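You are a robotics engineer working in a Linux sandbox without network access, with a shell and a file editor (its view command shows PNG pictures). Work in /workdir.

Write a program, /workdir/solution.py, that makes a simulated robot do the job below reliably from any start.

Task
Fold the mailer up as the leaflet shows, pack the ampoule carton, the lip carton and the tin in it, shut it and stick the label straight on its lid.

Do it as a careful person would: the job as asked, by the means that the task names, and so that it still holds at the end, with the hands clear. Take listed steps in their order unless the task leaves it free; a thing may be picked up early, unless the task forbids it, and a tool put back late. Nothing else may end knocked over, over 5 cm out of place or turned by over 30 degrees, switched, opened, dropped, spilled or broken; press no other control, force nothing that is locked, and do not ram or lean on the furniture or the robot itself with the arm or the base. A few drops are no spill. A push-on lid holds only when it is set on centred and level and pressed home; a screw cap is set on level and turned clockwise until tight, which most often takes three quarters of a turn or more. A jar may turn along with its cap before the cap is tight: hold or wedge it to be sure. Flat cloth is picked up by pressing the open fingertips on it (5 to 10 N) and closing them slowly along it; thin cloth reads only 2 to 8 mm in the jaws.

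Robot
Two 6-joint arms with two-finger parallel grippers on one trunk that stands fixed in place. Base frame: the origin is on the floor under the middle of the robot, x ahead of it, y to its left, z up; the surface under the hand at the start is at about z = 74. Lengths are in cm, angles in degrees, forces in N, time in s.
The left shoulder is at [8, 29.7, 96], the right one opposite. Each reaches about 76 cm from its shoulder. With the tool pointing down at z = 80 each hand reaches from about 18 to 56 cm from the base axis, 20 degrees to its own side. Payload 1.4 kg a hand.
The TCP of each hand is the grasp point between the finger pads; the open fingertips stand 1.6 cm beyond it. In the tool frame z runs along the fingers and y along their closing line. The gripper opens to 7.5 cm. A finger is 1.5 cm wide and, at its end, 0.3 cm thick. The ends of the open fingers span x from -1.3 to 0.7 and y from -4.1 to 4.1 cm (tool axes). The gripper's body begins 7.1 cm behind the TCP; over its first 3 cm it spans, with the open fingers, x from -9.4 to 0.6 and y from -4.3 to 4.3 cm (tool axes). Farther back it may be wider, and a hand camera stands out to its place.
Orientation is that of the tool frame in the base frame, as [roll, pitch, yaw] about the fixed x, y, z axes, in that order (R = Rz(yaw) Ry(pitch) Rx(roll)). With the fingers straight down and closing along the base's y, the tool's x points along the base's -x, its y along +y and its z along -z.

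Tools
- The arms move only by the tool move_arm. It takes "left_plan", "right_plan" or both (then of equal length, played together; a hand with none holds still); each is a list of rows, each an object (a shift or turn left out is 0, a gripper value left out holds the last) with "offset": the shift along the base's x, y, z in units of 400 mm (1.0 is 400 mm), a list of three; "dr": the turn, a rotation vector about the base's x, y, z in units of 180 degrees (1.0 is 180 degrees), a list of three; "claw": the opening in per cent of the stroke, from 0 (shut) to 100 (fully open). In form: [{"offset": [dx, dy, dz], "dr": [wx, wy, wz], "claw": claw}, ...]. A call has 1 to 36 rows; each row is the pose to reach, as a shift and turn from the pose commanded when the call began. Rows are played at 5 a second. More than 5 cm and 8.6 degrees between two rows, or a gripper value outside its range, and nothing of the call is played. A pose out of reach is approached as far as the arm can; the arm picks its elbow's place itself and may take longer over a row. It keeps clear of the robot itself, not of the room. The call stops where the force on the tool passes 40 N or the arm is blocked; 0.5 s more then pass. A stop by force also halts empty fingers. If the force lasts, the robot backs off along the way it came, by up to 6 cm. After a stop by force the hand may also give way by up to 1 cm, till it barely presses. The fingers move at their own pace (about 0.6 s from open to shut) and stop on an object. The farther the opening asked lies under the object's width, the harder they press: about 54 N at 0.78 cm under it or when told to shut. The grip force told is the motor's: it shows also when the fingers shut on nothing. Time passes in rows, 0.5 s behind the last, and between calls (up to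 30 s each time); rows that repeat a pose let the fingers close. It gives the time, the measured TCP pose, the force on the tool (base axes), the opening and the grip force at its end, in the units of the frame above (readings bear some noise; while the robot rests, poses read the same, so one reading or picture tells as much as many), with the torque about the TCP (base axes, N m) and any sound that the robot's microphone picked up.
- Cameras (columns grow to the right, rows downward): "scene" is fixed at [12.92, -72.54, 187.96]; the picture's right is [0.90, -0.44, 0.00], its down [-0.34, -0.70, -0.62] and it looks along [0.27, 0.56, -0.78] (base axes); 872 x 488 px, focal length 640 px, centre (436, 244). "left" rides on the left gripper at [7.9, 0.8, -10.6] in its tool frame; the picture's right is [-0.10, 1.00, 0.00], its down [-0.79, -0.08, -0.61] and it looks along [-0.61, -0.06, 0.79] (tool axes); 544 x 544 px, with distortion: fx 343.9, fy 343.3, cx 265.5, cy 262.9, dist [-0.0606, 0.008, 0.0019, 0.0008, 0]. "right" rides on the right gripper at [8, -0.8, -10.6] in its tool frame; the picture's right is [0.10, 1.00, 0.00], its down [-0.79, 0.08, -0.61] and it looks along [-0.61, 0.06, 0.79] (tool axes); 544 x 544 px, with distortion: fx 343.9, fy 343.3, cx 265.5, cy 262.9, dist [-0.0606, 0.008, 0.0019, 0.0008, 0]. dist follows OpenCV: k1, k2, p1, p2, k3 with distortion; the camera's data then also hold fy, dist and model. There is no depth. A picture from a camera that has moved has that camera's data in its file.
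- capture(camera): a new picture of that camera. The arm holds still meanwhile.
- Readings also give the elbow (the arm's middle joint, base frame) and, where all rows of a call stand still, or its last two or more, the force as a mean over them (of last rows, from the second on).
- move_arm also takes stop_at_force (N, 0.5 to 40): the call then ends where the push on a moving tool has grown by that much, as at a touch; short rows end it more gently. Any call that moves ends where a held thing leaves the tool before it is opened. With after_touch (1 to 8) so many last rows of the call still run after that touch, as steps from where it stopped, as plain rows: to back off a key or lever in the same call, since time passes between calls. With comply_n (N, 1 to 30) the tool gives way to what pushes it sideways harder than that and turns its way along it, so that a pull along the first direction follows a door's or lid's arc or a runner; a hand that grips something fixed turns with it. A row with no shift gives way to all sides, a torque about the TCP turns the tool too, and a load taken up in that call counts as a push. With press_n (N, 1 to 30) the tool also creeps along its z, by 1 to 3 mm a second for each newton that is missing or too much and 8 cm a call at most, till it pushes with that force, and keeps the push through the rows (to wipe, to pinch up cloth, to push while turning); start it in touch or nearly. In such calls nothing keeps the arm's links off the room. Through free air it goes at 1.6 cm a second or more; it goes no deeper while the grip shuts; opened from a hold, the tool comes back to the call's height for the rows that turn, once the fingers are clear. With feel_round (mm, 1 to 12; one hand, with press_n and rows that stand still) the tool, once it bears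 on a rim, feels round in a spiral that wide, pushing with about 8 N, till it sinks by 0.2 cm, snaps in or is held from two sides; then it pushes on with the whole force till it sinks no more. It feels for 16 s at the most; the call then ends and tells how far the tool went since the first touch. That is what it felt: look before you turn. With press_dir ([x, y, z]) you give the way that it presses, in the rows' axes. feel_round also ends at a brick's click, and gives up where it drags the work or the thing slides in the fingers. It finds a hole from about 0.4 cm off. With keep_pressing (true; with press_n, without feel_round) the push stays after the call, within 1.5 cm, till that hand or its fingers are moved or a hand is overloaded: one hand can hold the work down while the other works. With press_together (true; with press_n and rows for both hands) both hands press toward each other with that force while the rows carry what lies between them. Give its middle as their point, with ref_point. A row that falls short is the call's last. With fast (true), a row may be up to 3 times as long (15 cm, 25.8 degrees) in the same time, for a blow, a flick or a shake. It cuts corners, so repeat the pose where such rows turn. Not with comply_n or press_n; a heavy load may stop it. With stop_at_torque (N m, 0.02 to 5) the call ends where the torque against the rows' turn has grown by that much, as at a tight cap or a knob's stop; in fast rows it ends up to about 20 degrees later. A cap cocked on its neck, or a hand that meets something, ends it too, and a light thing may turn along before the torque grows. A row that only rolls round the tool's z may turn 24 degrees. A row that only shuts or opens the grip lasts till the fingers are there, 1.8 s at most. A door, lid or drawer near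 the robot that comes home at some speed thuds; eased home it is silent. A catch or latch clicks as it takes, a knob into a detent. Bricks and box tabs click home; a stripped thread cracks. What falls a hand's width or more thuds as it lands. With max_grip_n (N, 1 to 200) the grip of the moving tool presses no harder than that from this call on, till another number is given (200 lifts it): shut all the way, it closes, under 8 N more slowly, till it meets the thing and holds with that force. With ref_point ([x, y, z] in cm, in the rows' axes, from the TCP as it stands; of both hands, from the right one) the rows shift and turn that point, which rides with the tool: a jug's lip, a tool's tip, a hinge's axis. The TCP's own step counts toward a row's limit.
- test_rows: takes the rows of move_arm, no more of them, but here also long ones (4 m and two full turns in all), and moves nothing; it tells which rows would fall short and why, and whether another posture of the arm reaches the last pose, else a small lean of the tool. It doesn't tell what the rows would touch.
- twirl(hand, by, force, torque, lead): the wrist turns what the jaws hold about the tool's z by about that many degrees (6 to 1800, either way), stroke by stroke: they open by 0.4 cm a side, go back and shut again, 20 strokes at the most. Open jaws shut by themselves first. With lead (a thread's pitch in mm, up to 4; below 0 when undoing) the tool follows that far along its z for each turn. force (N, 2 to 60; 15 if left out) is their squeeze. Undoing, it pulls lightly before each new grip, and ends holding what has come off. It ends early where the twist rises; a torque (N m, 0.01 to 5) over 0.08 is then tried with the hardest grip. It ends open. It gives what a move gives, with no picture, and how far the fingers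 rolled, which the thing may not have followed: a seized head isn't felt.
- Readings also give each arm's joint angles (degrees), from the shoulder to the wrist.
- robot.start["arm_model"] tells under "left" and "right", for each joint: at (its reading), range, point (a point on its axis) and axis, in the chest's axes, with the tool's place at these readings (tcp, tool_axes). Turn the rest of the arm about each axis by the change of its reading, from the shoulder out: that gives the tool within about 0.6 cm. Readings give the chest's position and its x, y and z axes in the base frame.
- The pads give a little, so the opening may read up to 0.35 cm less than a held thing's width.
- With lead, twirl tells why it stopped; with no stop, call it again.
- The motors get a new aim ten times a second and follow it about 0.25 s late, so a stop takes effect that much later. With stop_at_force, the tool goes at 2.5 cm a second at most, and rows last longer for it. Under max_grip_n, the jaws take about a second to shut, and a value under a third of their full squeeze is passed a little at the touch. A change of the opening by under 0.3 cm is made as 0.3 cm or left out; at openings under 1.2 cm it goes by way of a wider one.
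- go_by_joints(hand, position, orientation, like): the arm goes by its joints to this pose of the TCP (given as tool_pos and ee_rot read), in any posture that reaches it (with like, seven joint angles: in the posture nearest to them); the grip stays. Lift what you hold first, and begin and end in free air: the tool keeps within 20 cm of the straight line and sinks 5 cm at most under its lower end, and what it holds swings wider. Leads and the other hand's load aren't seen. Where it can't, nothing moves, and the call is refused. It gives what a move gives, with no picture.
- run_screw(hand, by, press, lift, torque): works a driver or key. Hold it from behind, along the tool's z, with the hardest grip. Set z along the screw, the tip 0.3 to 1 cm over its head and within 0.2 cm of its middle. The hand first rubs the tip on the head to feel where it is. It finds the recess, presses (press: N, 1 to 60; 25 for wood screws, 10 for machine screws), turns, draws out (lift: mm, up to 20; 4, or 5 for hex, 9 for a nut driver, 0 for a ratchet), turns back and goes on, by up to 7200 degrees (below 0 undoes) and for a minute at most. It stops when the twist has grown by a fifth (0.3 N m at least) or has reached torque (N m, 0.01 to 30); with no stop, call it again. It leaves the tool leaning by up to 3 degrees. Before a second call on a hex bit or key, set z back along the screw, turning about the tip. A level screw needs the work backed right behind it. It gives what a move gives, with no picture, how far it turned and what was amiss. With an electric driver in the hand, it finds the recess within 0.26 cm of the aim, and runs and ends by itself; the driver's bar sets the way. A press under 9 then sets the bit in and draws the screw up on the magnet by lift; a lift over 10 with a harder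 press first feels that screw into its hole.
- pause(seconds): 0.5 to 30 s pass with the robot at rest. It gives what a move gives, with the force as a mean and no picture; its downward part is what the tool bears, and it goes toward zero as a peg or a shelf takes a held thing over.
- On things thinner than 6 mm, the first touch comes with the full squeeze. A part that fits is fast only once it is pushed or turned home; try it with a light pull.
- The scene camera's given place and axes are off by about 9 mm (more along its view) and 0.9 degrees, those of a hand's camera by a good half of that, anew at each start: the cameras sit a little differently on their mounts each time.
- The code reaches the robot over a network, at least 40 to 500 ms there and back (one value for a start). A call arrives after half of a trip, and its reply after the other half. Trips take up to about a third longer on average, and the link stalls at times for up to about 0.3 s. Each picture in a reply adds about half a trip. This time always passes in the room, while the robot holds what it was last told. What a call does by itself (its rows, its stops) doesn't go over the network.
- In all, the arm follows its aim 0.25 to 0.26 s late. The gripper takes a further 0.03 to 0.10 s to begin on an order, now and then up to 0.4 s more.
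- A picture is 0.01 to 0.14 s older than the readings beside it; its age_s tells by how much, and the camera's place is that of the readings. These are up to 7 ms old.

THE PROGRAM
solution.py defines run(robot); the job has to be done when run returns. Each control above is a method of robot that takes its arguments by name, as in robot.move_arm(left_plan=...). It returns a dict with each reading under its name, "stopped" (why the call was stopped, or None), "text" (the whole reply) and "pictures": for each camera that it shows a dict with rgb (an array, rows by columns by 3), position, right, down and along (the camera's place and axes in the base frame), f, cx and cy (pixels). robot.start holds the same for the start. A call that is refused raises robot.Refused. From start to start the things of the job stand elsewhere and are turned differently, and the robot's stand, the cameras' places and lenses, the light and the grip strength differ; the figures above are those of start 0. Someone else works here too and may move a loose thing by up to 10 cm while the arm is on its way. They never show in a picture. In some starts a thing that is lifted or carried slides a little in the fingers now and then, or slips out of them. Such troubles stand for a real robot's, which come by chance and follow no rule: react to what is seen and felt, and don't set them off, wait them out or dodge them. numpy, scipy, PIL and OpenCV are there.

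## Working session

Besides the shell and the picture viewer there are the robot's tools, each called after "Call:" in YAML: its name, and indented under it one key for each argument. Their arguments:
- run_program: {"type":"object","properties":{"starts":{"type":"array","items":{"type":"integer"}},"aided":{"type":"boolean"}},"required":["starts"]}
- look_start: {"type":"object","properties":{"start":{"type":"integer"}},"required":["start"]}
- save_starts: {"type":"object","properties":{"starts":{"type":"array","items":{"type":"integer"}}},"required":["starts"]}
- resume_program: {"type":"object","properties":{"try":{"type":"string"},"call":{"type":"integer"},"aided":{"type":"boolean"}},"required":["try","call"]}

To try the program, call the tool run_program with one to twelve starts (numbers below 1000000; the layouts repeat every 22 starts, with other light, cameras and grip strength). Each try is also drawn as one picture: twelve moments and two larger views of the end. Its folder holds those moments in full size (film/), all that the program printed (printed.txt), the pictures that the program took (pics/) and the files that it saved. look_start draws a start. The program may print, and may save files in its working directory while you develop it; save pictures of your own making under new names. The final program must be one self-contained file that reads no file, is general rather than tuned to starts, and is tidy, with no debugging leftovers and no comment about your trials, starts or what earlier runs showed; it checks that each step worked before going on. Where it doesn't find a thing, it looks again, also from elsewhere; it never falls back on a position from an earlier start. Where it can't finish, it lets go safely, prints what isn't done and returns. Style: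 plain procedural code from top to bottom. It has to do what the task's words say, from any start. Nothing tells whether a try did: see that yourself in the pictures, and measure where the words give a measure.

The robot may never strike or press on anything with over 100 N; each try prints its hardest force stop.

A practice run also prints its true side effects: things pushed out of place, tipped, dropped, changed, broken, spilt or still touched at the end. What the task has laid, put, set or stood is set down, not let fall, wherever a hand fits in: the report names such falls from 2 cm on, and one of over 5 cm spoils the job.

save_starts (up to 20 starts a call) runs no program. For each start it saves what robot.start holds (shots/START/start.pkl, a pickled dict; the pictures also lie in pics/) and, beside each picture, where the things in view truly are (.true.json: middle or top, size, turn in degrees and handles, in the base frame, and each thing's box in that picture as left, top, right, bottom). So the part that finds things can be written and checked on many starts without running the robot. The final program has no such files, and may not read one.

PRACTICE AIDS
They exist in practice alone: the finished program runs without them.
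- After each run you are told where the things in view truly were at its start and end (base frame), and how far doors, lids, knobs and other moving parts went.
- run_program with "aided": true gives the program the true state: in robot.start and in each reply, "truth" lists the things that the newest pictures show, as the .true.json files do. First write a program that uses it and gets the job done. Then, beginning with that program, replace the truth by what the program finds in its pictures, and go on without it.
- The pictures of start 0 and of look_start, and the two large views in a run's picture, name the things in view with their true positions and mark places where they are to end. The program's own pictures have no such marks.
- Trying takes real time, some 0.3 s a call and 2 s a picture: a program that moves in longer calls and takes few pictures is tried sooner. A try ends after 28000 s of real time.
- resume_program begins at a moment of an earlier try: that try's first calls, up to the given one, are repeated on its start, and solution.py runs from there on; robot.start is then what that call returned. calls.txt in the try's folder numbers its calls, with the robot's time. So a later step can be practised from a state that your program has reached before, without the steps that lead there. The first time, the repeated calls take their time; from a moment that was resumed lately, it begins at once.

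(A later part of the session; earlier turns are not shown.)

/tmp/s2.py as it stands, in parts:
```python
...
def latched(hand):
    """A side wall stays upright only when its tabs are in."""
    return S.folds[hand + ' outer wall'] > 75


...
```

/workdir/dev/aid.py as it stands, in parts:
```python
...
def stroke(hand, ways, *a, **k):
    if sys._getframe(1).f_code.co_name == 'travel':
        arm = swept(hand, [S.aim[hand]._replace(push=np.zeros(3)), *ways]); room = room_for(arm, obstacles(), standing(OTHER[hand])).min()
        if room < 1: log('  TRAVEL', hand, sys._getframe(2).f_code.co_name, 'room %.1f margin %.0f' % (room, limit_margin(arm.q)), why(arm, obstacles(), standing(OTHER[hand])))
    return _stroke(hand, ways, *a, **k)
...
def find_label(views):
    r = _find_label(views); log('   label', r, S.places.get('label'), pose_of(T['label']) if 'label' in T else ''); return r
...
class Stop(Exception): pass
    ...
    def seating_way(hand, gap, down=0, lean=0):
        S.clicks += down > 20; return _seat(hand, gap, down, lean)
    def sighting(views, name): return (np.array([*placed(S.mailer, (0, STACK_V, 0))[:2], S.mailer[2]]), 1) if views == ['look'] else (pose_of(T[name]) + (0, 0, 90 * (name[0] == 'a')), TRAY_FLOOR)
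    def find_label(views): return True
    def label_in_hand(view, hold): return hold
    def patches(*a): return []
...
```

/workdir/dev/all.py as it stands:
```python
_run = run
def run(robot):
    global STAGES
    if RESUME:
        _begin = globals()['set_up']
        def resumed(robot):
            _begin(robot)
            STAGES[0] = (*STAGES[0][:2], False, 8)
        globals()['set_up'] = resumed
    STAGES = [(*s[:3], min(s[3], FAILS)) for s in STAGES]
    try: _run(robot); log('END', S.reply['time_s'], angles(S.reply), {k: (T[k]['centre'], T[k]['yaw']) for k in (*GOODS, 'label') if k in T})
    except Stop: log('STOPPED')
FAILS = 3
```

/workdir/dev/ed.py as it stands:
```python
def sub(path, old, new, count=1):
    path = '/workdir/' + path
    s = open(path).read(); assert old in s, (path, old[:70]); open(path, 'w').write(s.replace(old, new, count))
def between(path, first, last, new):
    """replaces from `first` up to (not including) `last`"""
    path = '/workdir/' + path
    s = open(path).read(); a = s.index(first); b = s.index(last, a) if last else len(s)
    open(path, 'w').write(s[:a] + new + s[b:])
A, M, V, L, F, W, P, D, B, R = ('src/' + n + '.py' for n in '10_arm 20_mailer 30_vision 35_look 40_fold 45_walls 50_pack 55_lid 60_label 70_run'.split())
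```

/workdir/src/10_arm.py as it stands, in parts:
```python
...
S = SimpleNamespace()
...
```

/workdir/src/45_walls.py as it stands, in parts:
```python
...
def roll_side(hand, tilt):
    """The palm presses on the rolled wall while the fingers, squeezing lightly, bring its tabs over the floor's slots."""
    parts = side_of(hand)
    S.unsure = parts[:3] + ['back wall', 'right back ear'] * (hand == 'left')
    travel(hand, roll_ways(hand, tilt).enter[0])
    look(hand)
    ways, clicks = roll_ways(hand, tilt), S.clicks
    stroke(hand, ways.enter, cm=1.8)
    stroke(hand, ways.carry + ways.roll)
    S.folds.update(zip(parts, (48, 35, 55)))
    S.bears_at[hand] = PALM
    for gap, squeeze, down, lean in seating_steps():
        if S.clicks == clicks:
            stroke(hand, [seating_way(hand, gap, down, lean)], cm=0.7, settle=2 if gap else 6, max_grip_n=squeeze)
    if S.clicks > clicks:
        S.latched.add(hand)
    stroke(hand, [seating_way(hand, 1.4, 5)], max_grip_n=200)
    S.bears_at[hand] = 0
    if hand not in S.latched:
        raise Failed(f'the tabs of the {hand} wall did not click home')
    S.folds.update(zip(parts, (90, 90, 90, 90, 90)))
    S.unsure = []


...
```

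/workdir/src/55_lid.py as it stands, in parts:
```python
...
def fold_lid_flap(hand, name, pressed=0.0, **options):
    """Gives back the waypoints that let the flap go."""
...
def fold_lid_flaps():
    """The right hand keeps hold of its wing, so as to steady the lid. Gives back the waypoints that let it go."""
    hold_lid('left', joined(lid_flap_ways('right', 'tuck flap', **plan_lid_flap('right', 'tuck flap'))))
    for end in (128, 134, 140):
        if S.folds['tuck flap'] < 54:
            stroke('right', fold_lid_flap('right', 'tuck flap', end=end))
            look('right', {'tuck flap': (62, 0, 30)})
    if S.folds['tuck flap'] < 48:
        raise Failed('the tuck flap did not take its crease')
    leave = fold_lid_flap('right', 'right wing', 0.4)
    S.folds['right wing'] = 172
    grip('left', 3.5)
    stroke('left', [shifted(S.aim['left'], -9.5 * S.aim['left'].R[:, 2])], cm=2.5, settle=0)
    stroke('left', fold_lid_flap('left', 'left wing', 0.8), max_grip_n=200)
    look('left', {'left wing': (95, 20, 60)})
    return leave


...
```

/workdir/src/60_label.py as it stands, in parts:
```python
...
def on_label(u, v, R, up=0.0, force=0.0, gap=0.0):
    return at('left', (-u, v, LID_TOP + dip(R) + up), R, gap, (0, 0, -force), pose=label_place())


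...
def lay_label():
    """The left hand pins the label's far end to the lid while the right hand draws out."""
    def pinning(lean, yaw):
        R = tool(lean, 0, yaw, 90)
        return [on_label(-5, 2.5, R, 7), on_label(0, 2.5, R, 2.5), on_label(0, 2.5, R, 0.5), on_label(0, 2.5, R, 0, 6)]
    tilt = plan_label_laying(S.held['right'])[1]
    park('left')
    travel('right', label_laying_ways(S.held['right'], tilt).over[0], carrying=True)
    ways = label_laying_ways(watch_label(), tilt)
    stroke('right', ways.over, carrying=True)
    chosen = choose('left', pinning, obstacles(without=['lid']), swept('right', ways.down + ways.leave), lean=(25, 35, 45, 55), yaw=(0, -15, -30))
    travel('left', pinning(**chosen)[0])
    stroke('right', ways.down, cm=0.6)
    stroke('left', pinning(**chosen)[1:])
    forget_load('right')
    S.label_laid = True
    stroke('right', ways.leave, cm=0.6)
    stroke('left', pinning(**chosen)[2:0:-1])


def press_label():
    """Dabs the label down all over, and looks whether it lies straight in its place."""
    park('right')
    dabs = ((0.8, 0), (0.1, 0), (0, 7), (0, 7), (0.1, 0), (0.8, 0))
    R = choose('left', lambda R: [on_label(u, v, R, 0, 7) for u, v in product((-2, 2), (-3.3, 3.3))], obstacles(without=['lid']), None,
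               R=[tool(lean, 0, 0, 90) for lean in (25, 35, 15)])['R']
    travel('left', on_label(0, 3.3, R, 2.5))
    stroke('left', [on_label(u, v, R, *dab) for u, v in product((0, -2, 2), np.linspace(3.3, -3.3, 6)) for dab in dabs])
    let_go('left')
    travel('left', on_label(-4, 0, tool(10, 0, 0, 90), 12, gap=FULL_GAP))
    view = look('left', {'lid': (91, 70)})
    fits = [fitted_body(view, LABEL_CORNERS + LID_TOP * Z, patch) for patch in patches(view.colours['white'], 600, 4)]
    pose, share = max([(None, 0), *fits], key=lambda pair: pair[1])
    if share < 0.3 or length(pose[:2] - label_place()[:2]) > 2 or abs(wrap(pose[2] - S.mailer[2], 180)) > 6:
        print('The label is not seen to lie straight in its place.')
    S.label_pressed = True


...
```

```bash
cd /workdir && python3 - <<'EOF'
import sys; sys.path.insert(0,'dev')
from ed import *
sub(D,"fold_lid_flap('left', 'left wing', 0.8)","fold_lid_flap('left', 'left wing', 1.2)")
sub(W,'''        S.latched.add(hand)
''','''        S.latched.add(hand)
        stroke(hand, [seating_way(hand, 2, 14, 8), seating_way(hand, 2, 26, 8)], cm=0.7, settle=4, max_grip_n=200)
''')
sub(B,"dabs = ((0.8, 0), (0.1, 0), (0, 7), (0, 7), (0.1, 0), (0.8, 0))","dabs = ((0.8, 0), (0.3, 0), (0, 0), (0, 3), (0, 7), (0, 7), (0.1, 0), (0.8, 0))")
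sub(B,"""    stroke('left', pinning(**chosen)[1:])
""","""    stroke('left', pinning(**chosen)[1:3])
    stroke('left', pinning(**chosen)[3:], cm=0.3)
""")
sub(B,"on_label(0, 2.5, R, 0.5), on_label(0, 2.5, R, 0, 6)]","on_label(0, 2.5, R, 0.7), on_label(0, 2.5, R, 0, 6)]")
sub('dev/aid.py',"""    def find_label(views): return True
""","""    def find_label(views): return not S.held
    def find_feeder(view): return False
""")
EOF
sed -n '/^def lay_label/,/^def press_label/p' src/60_label.py; dev/mk dev/all.py -d 9 3 | grep -v "^>\|plan\|sight" | tail -20
```

```text
def lay_label():
    """The left hand pins the label's far end to the lid while the right hand draws out."""
    def pinning(lean, yaw):
        R = tool(lean, 0, yaw, 90)
        return [on_label(-5, 2.5, R, 7), on_label(0, 2.5, R, 2.5), on_label(0, 2.5, R, 0.7), on_label(0, 2.5, R, 0, 6)]
    tilt = plan_label_laying(S.held['right'])[1]
    park('left')
    travel('right', label_laying_ways(S.held['right'], tilt).over[0], carrying=True)
    ways = label_laying_ways(watch_label(), tilt)
    stroke('right', ways.over, carrying=True)
    chosen = choose('left', pinning, obstacles(without=['lid']), swept('right', ways.down + ways.leave), lean=(25, 35, 45, 55), yaw=(0, -15, -30))
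    travel('left', pinning(**chosen)[0])
    stroke('right', ways.down, cm=0.6)
    stroke('left', pinning(**chosen)[1:3])
    stroke('left', pinning(**chosen)[3:], cm=0.3)
    forget_load('right')
    S.label_laid = True
    stroke('right', ways.leave, cm=0.6)
    stroke('left', pinning(**chosen)[2:0:-1])


def press_label():
  room unfit_for_left_wall [ 38.5   0.  -90. ] -> [ 38.5  -4.5 -90. ] unfit 2.0 (1 s)
  room unfit_for_right_wall [ 38.5  -4.5 -90. ] -> [ 38.5   9.  -80. ] unfit 1.5 (1 s)
  TRAVEL right take_label room -0.1 margin 7 cloud -0.1 ball 47 row 20/22 at [33. -2.  8.] table 7.2 beam 1.3 arm 41.0
  choose lay_label l {'lean': 55, 'yaw': -15} cost 3.9 margin 34 q3 91 strain 6 room 0.5 (0.1s) cloud 0.7 ball 38 row 5/6 at [-10.   6.   7.] table 5.8 beam 20.9 arm 1.5
PRINT The label is not seen to lie straight in its place.
END 824.4  {'ampoule carton': ([49.1, 32.3, 75.2], -93.0), 'lip carton': ([31.2, 33.9, 75.2], -93.0), 'tin': ([38.4, 33.3, 75.2], -95.0), 'label': ([42.1, -36.4, 81.5], -92.0)}
dry ok 824.4 s 359 calls 101 looks
--- start 3
  drag [ 33.4  -3.6 -97. ] -> [ 38.5  -5.  -90. ] room [3.5 3.5 2.5 1.5 0.5]
  drag [ 39.44  -5.26 -88.71] -> [ 37.84  -4.82 -90.  ] room [-0.5 -0.5  0.5  0.5  1.5]
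  room far [ 36.88  -4.55 -90.78] -> [ 37.5  -1.5 -90. ] unfit 0.0 (1 s)
  room far [ 37.5  -1.5 -90. ] -> [ 37.5  -1.5 -90. ] unfit 0.0 (0 s)
  room unfit_for_left_wall [ 37.5  -1.5 -90. ] -> [  36.5   -6.  -100. ] unfit 0.0 (1 s)
  TRAVEL right arrive room -0.1 margin 4 cloud 3.3 ball 47 row 3/13 at [13.  6. 16.] table 12.6 beam -0.1 arm 33.3
  room unfit_for_right_wall [  36.5   -6.  -100. ] -> [ 38.5   7.5 -90. ] unfit 0.4 (2 s)
  TRAVEL right take_label room 0.4 margin 4 cloud 0.4 ball 47 row 23/25 at [40. -2.  8.] table 9.9 beam 4.4 arm 47.5
  TRAVEL right lay_label room 0.7 margin 12 cloud 0.7 ball 55 row 0/23 at [38.  4.  8.] table 16.2 beam 10.9 arm 12.1
PRINT The label is not seen to lie straight in its place.
END 807.2  {'ampoule carton': ([31.8, 30.9, 75.2], 92.0), 'lip carton': ([49.8, 31.0, 75.2], 92.0), 'tin': ([42.5, 31.0, 75.2], 90.0), 'label': ([41.6, -39.6, 81.5], -84.0)}
dry ok 807.2 s 350 calls 93 looks
```

```bash
cd /workdir && ls && wc -l src/*.py solution.py && tail -5 solution.py && cat dev/all.py
```

```text
dev
old
pics
runs
shots
solution.py
src
start0
v
   335 src/10_arm.py
   259 src/20_mailer.py
   251 src/30_vision.py
   280 src/35_look.py
   348 src/40_fold.py
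    88 src/42_slide.py
    93 src/44_ears.py
   164 src/45_walls.py
   142 src/50_pack.py
   129 src/55_lid.py
   168 src/60_label.py
    84 src/70_run.py
  2533 solution.py
  4874 total
    try: _run(robot); log('END', S.reply['time_s'], angles(S.reply), {k: (T[k]['centre'], T[k]['yaw']) for k in (*GOODS, 'label') if k in T})
    except Stop: log('STOPPED')
FAILS = 3
if DRY:
    run(Dry(int(sys.argv[1]))); builtins.print('dry ok', S.reply['time_s'], 's', S.robot.n, 'calls', len(S.robot.looks), 'looks')
_run = run
def run(robot):
    global STAGES
    if RESUME:
        _begin = globals()['set_up']
        def resumed(robot):
            _begin(robot)
            STAGES[0] = (*STAGES[0][:2], False, 8)
        globals()['set_up'] = resumed
    STAGES = [(*s[:3], min(s[3], FAILS)) for s in STAGES]
    try: _run(robot); log('END', S.reply['time_s'], angles(S.reply), {k: (T[k]['centre'], T[k]['yaw']) for k in (*GOODS, 'label') if k in T})
    except Stop: log('STOPPED')
FAILS = 3
```

```bash
cd /workdir && dev/mk dev/all.py && wc -l solution.py && cp -r src old/src_ctx19a && cat dev/mk
```

```text
2533 solution.py
#!/usr/bin/env python3
"""mk TEST [-r cp.pkl] [-d starts...] [-u]: builds solution.py from src + dev aids, and dry-runs it"""
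import sys,glob,base64,subprocess,os
os.chdir('/workdir'); a=sys.argv[1:]
parts=sorted(glob.glob('src/*.py'))+['dev/aid.py']+[a[0]]
s=''.join(open(p).read() for p in parts)
if '-r' in a:
    import pickle,re
    cps={}
    for f in a[a.index('-r')+1:]:
        if not f.endswith('.pkl'): break
        name=f.split('/')[-1][3:-4]; t=float(re.search('== '+name+' t=([0-9.]+)',open(os.path.dirname(f)+'/log.txt').read())[1])
        cps[t]=base64.b64encode(open(f,'rb').read()); print(f.split('/')[-2],name,t)
    s+='RESUME = %r\n'%cps
s+='''if DRY:
    run(Dry(int(sys.argv[1]))); builtins.print('dry ok', S.reply['time_s'], 's', S.robot.n, 'calls', len(S.robot.looks), 'looks')
'''
open('solution.py','w').write(s); compile(s,'solution.py','exec')
if '-d' in a:
    for k in a[a.index('-d')+1:]:
        if not k.isdigit(): break
        r=subprocess.run(['python3','solution.py',k]+(['-v'] if '-v' in a else []),capture_output=True,text=True)
        print('--- start',k); print('\n'.join(l for l in r.stdout.split('\n') if l and ' cap ' not in l and 'CHECKP' not in l)+r.stderr[-1200:])
```

Call:
run_program:
  starts: [100,101,102,103,104,105,106,107,108,109,110,111]
  aided: true

```text
start 100: the program ran to its end; ended at 859 s after 472 calls; force stops 0; side effects: none; picture: runs/085_start100/film.png
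truly, at the start (base frame, cm): mailer middle [47.5, 3.5, 74.1], turned -51.0 degrees; ampoule carton middle [58.2, 39.4, 75.2], turned -93.0 degrees; mailer inside top [47.8, 3.8, 74.3], turned -51.0 degrees; lip carton middle [40.3, 41.0, 75.2], turned -93.0 degrees; tin middle [47.6, 40.3, 75.2], turned -95.0 degrees; label middle [55.8, -28.7, 81.5], turned -79.0 degrees; mailer left front ear middle [32.7, 7.6, 74.1], turned to -0.0 degrees (shut 90.0, open 0.0); mailer front wall middle [40.5, -2.2, 74.1], turned to 0.0 degrees (shut 90.0, open 0.0); mailer left inner wall middle [34.2, 20.0, 74.1], turned to 0.0 degrees (shut 90.0, open 0.0); mailer left wall top middle [36.5, 17.1, 74.1], turned to -0.0 degrees (shut 90.0, open 0.0); mailer left outer wall middle [38.9, 14.2, 74.1], turned to -0.0 degrees (shut 90.0, open 0.0); mailer right front ear middle [48.5, -11.8, 74.1], turned to -0.0 degrees (shut 90.0, open 0.0); mailer left back ear middle [46.6, 18.9, 74.1], turned to 0.0 degrees (shut 90.0, open 0.0); mailer right outer wall middle [56.2, -7.1, 74.1], turned to -0.0 degrees (shut 90.0, open 0.0); mailer left lid wing middle [54.1, 23.9, 74.1], turned to 0.0 degrees (shut 90.0, open 0.0); mailer back wall middle [54.6, 9.2, 74.1], turned to -0.0 degrees (shut 90.0, open 0.0)
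truly, at the end (base frame, cm): mailer middle [38.2, 2.5, 74.1], turned -90.0 degrees; label middle [37.8, -0.1, 80.9], turned -91.0 degrees; mailer right wall top middle [38.2, -7.6, 80.9], turned to 92.1 degrees (shut 90.0, open 0.0); mailer right front ear middle [35.0, -7.5, 77.4], turned to 89.5 degrees (shut 90.0, open 0.0); mailer right outer wall middle [38.2, -7.9, 77.6], turned to 89.6 degrees (shut 90.0, open 0.0); mailer right inner wall middle [38.2, -7.2, 77.6], turned to 87.3 degrees (shut 90.0, open 0.0); mailer right lid wing middle [38.3, -6.2, 78.3], turned to 103.2 degrees (shut 90.0, open 0.0); mailer lid middle [38.2, 2.5, 80.7], turned to 91.3 degrees (shut 90.0, open 0.0); mailer front wall middle [32.5, 2.5, 77.5], turned to 89.3 degrees (shut 90.0, open 0.0); mailer tuck flap middle [32.8, 2.5, 77.4], turned to 88.3 degrees (shut 90.0, open 0.0); goods tray middle [50.8, 40.0, 74.6], turned -95.0 degrees; mailer back wall middle [43.8, 2.5, 77.6], turned to 91.1 degrees (shut 90.0, open 0.0); label feeder middle [60.0, -27.9, 77.7], turned -79.0 degrees
truly, parts that move: mailer left front ear turns from 90 (shut) to 0 (open) degrees: -0 at the start, -75.5 to 172 on the way, 89.5 at the end; mailer front wall turns from 90 (shut) to 0 (open) degrees: 0 at the start, -0.1 to 160.7 on the way, 89.3 at the end; mailer left inner wall turns from 90 (shut) to 0 (open) degrees: 0 at the start, -0.1 to 109.5 on the way, 89.8 at the end; mailer left wall top turns from 90 (shut) to 0 (open) degrees: -0 at the start, -0 to 94.1 on the way, 89.6 at the end; mailer left outer wall turns from 90 (shut) to 0 (open) degrees: -0 at the start, -0 to 90.4 on the way, 89.6 at the end; mailer right front ear turns from 90 (shut) to 0 (open) degrees: -0 at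 the start, -75.5 to 172 on the way, 89.5 at the end; mailer left back ear turns from 90 (shut) to 0 (open) degrees: 0 at the start, 0 to 172 on the way, 89.5 at the end; mailer right outer wall turns from 90 (shut) to 0 (open) degrees: -0 at the start, -0 to 90.4 on the way, 89.6 at the end

start 101: the program ran to its end; ended at 885 s after 508 calls; force stops 4, the hardest at 40 N; side effects: none; picture: runs/085_start101/film.png
truly, at the start (base frame, cm): mailer middle [39.2, -7.3, 74.1], turned -85.0 degrees; ampoule carton middle [54.1, 29.3, 75.2], turned -88.0 degrees; mailer inside top [39.6, -7.3, 74.3], turned -85.0 degrees; lip carton middle [36.1, 29.2, 75.2], turned -88.0 degrees; tin middle [43.4, 29.2, 75.2], turned -90.0 degrees; label middle [46.1, -43.4, 81.5], turned -93.0 degrees; mailer left inner wall middle [37.4, 13.8, 74.1], turned to 0.0 degrees (shut 90.0, open 0.0); goods tray middle [46.6, 29.3, 74.6], turned -90.0 degrees; mailer left wall top middle [37.7, 10.1, 74.1], turned to 0.0 degrees (shut 90.0, open 0.0); mailer left outer wall middle [38.0, 6.4, 74.1], turned to -0.0 degrees (shut 90.0, open 0.0); mailer left back ear middle [47.0, 5.9, 74.1], turned to 0.0 degrees (shut 90.0, open 0.0); mailer left front ear middle [29.3, 4.4, 74.1], turned to -0.0 degrees (shut 90.0, open 0.0); label feeder middle [50.3, -43.7, 77.7], turned -93.0 degrees; mailer left lid wing middle [56.1, 5.9, 74.1], turned to 0.0 degrees (shut 90.0, open 0.0); mailer right inner wall middle [41.0, -28.4, 74.1], turned to 0.0 degrees (shut 90.0, open 0.0); mailer right wall top middle [40.7, -24.7, 74.1], turned to 0.0 degrees (shut 90.0, open 0.0)
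truly, at the end (base frame, cm): mailer middle [38.6, 0.7, 74.1], turned -92.0 degrees; label middle [37.9, -2.0, 80.9], turned -92.0 degrees; mailer left wall top middle [39.0, 10.7, 81.0], turned to 89.1 degrees (shut 90.0, open 0.0); mailer right wall top middle [38.3, -9.4, 80.9], turned to 92.4 degrees (shut 90.0, open 0.0); mailer right front ear middle [35.1, -9.2, 77.4], turned to 89.5 degrees (shut 90.0, open 0.0); mailer right outer wall middle [38.2, -9.7, 77.6], turned to 89.6 degrees (shut 90.0, open 0.0); mailer left inner wall middle [39.0, 10.3, 77.6], turned to 90.3 degrees (shut 90.0, open 0.0); mailer left lid wing middle [39.1, 9.7, 78.2], turned to 92.4 degrees (shut 90.0, open 0.0); mailer right inner wall middle [38.3, -9.0, 77.6], turned to 87.0 degrees (shut 90.0, open 0.0); goods tray middle [46.6, 29.3, 74.6], turned -90.0 degrees; mailer right lid wing middle [38.5, -8.0, 78.3], turned to 103.1 degrees (shut 90.0, open 0.0); mailer lid middle [38.7, 0.7, 80.7], turned to 91.5 degrees (shut 90.0, open 0.0); label feeder middle [50.3, -43.7, 77.7], turned -93.0 degrees; mailer front wall middle [32.9, 0.9, 77.5], turned to 89.4 degrees (shut 90.0, open 0.0); mailer tuck flap middle [33.3, 0.9, 77.4], turned to 88.1 degrees (shut 90.0, open 0.0); mailer back wall middle [44.2, 0.4, 77.6], turned to 90.9 degrees (shut 90.0, open 0.0)
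truly, parts that move: mailer left inner wall turns from 90 (shut) to 0 (open) degrees: 0 at the start, 0 to 110.3 on the way, 90.3 at the end; mailer left wall top turns from 90 (shut) to 0 (open) degrees: 0 at the start, 0 to 94.2 on the way, 89.1 at the end; mailer left outer wall turns from 90 (shut) to 0 (open) degrees: -0 at the start, -0 to 90.4 on the way, 89.6 at the end; mailer left back ear turns from 90 (shut) to 0 (open) degrees: 0 at the start, 0 to 172 on the way, 89.5 at the end; mailer left front ear turns from 90 (shut) to 0 (open) degrees: -0 at the start, -72.4 to 172 on the way, 89.5 at the end; mailer left lid wing turns from 90 (shut) to 0 (open) degrees: 0 at the start, -0.3 to 172 on the way, 92.4 at the end; mailer right inner wall turns from 90 (shut) to 0 (open) degrees: 0 at the start, -0.1 to 110.3 on the way, 87 at the end; mailer right wall top turns from 90 (shut) to 0 (open) degrees: 0 at the start, -0.1 to 94.2 on the way, 92.4 at the end

start 102: the program ran to its end; ended at 835 s after 477 calls; force stops 0; side effects: none; picture: runs/085_start102/film.png
truly, at the start (base frame, cm): mailer middle [34.9, -8.5, 74.1], turned -114.0 degrees; ampoule carton middle [49.5, 23.5, 75.2], turned -88.0 degrees; mailer inside top [35.2, -8.6, 74.3], turned -114.0 degrees; lip carton middle [31.5, 23.5, 75.2], turned -88.0 degrees; tin middle [38.8, 23.5, 75.2], turned -90.0 degrees; label middle [42.3, -46.7, 81.5], turned -100.0 degrees; mailer front wall middle [26.6, -4.8, 74.1], turned to 0.0 degrees (shut 90.0, open 0.0); mailer left front ear middle [31.8, 6.6, 74.1], turned to -0.0 degrees (shut 90.0, open 0.0); mailer right front ear middle [21.6, -16.2, 74.1], turned to -0.0 degrees (shut 90.0, open 0.0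); mailer left wall top middle [42.0, 7.5, 74.1], turned to 0.0 degrees (shut 90.0, open 0.0); mailer left inner wall middle [43.5, 10.9, 74.1], turned to 0.0 degrees (shut 90.0, open 0.0); mailer left outer wall middle [40.5, 4.1, 74.1], turned to -0.0 degrees (shut 90.0, open 0.0); mailer right outer wall middle [29.2, -21.0, 74.1], turned to -0.0 degrees (shut 90.0, open 0.0); goods tray middle [42.0, 23.5, 74.6], turned -90.0 degrees; mailer right wall top middle [27.7, -24.4, 74.1], turned to 0.0 degrees (shut 90.0, open 0.0); mailer back wall middle [43.1, -12.2, 74.1], turned to -0.0 degrees (shut 90.0, open 0.0)
truly, at the end (base frame, cm): label middle [38.2, -2.0, 80.9], turned -90.0 degrees; mailer right wall top middle [38.5, -9.7, 80.9], turned to 92.3 degrees (shut 90.0, open 0.0); mailer left wall top middle [38.6, 10.4, 81.0], turned to 89.8 degrees (shut 90.0, open 0.0); goods tray middle [42.0, 23.5, 74.6], turned -90.0 degrees; mailer right front ear middle [35.3, -9.6, 77.4], turned to 89.5 degrees (shut 90.0, open 0.0); mailer left front ear middle [35.5, 10.4, 77.4], turned to 89.5 degrees (shut 90.0, open 0.0); mailer right outer wall middle [38.5, -10.0, 77.6], turned to 89.6 degrees (shut 90.0, open 0.0); mailer left outer wall middle [38.7, 10.7, 77.6], turned to 89.6 degrees (shut 90.0, open 0.0); mailer right inner wall middle [38.5, -9.3, 77.6], turned to 87.1 degrees (shut 90.0, open 0.0); mailer right lid wing middle [38.6, -8.3, 78.3], turned to 103.2 degrees (shut 90.0, open 0.0); mailer left lid wing middle [38.8, 9.4, 78.2], turned to 92.3 degrees (shut 90.0, open 0.0); mailer lid middle [38.6, 0.4, 80.7], turned to 91.3 degrees (shut 90.0, open 0.0); label feeder middle [46.5, -47.4, 77.7], turned -100.0 degrees; mailer front wall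 middle [32.9, 0.4, 77.5], turned to 89.3 degrees (shut 90.0, open 0.0); mailer tuck flap middle [33.2, 0.4, 77.4], turned to 88.3 degrees (shut 90.0, open 0.0); mailer back wall middle [44.2, 0.3, 77.6], turned to 91.1 degrees (shut 90.0, open 0.0)
truly, parts that move: mailer front wall turns from 90 (shut) to 0 (open) degrees: 0 at the start, 0 to 161.2 on the way, 89.3 at the end; mailer left front ear turns from 90 (shut) to 0 (open) degrees: -0 at the start, -77.2 to 172 on the way, 89.5 at the end; mailer right front ear turns from 90 (shut) to 0 (open) degrees: -0 at the start, -77.2 to 172 on the way, 89.5 at the end; mailer left wall top turns from 90 (shut) to 0 (open) degrees: 0 at the start, 0 to 94.9 on the way, 89.8 at the end; mailer left inner wall turns from 90 (shut) to 0 (open) degrees: 0 at the start, -0.1 to 107.7 on the way, 89.6 at the end; mailer left outer wall turns from 90 (shut) to 0 (open) degrees: -0 at the start, -0 to 90.4 on the way, 89.6 at the end; mailer right outer wall turns from 90 (shut) to 0 (open) degrees: -0 at the start, -0 to 90.4 on the way, 89.6 at the end; mailer right wall top turns from 90 (shut) to 0 (open) degrees: 0 at the start, 0 to 94.1 on the way, 92.3 at the end

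start 103: the program ran to its end; ended at 881 s after 512 calls; force stops 2, the hardest at 40 N; side effects: none; picture: runs/085_start103/film.png
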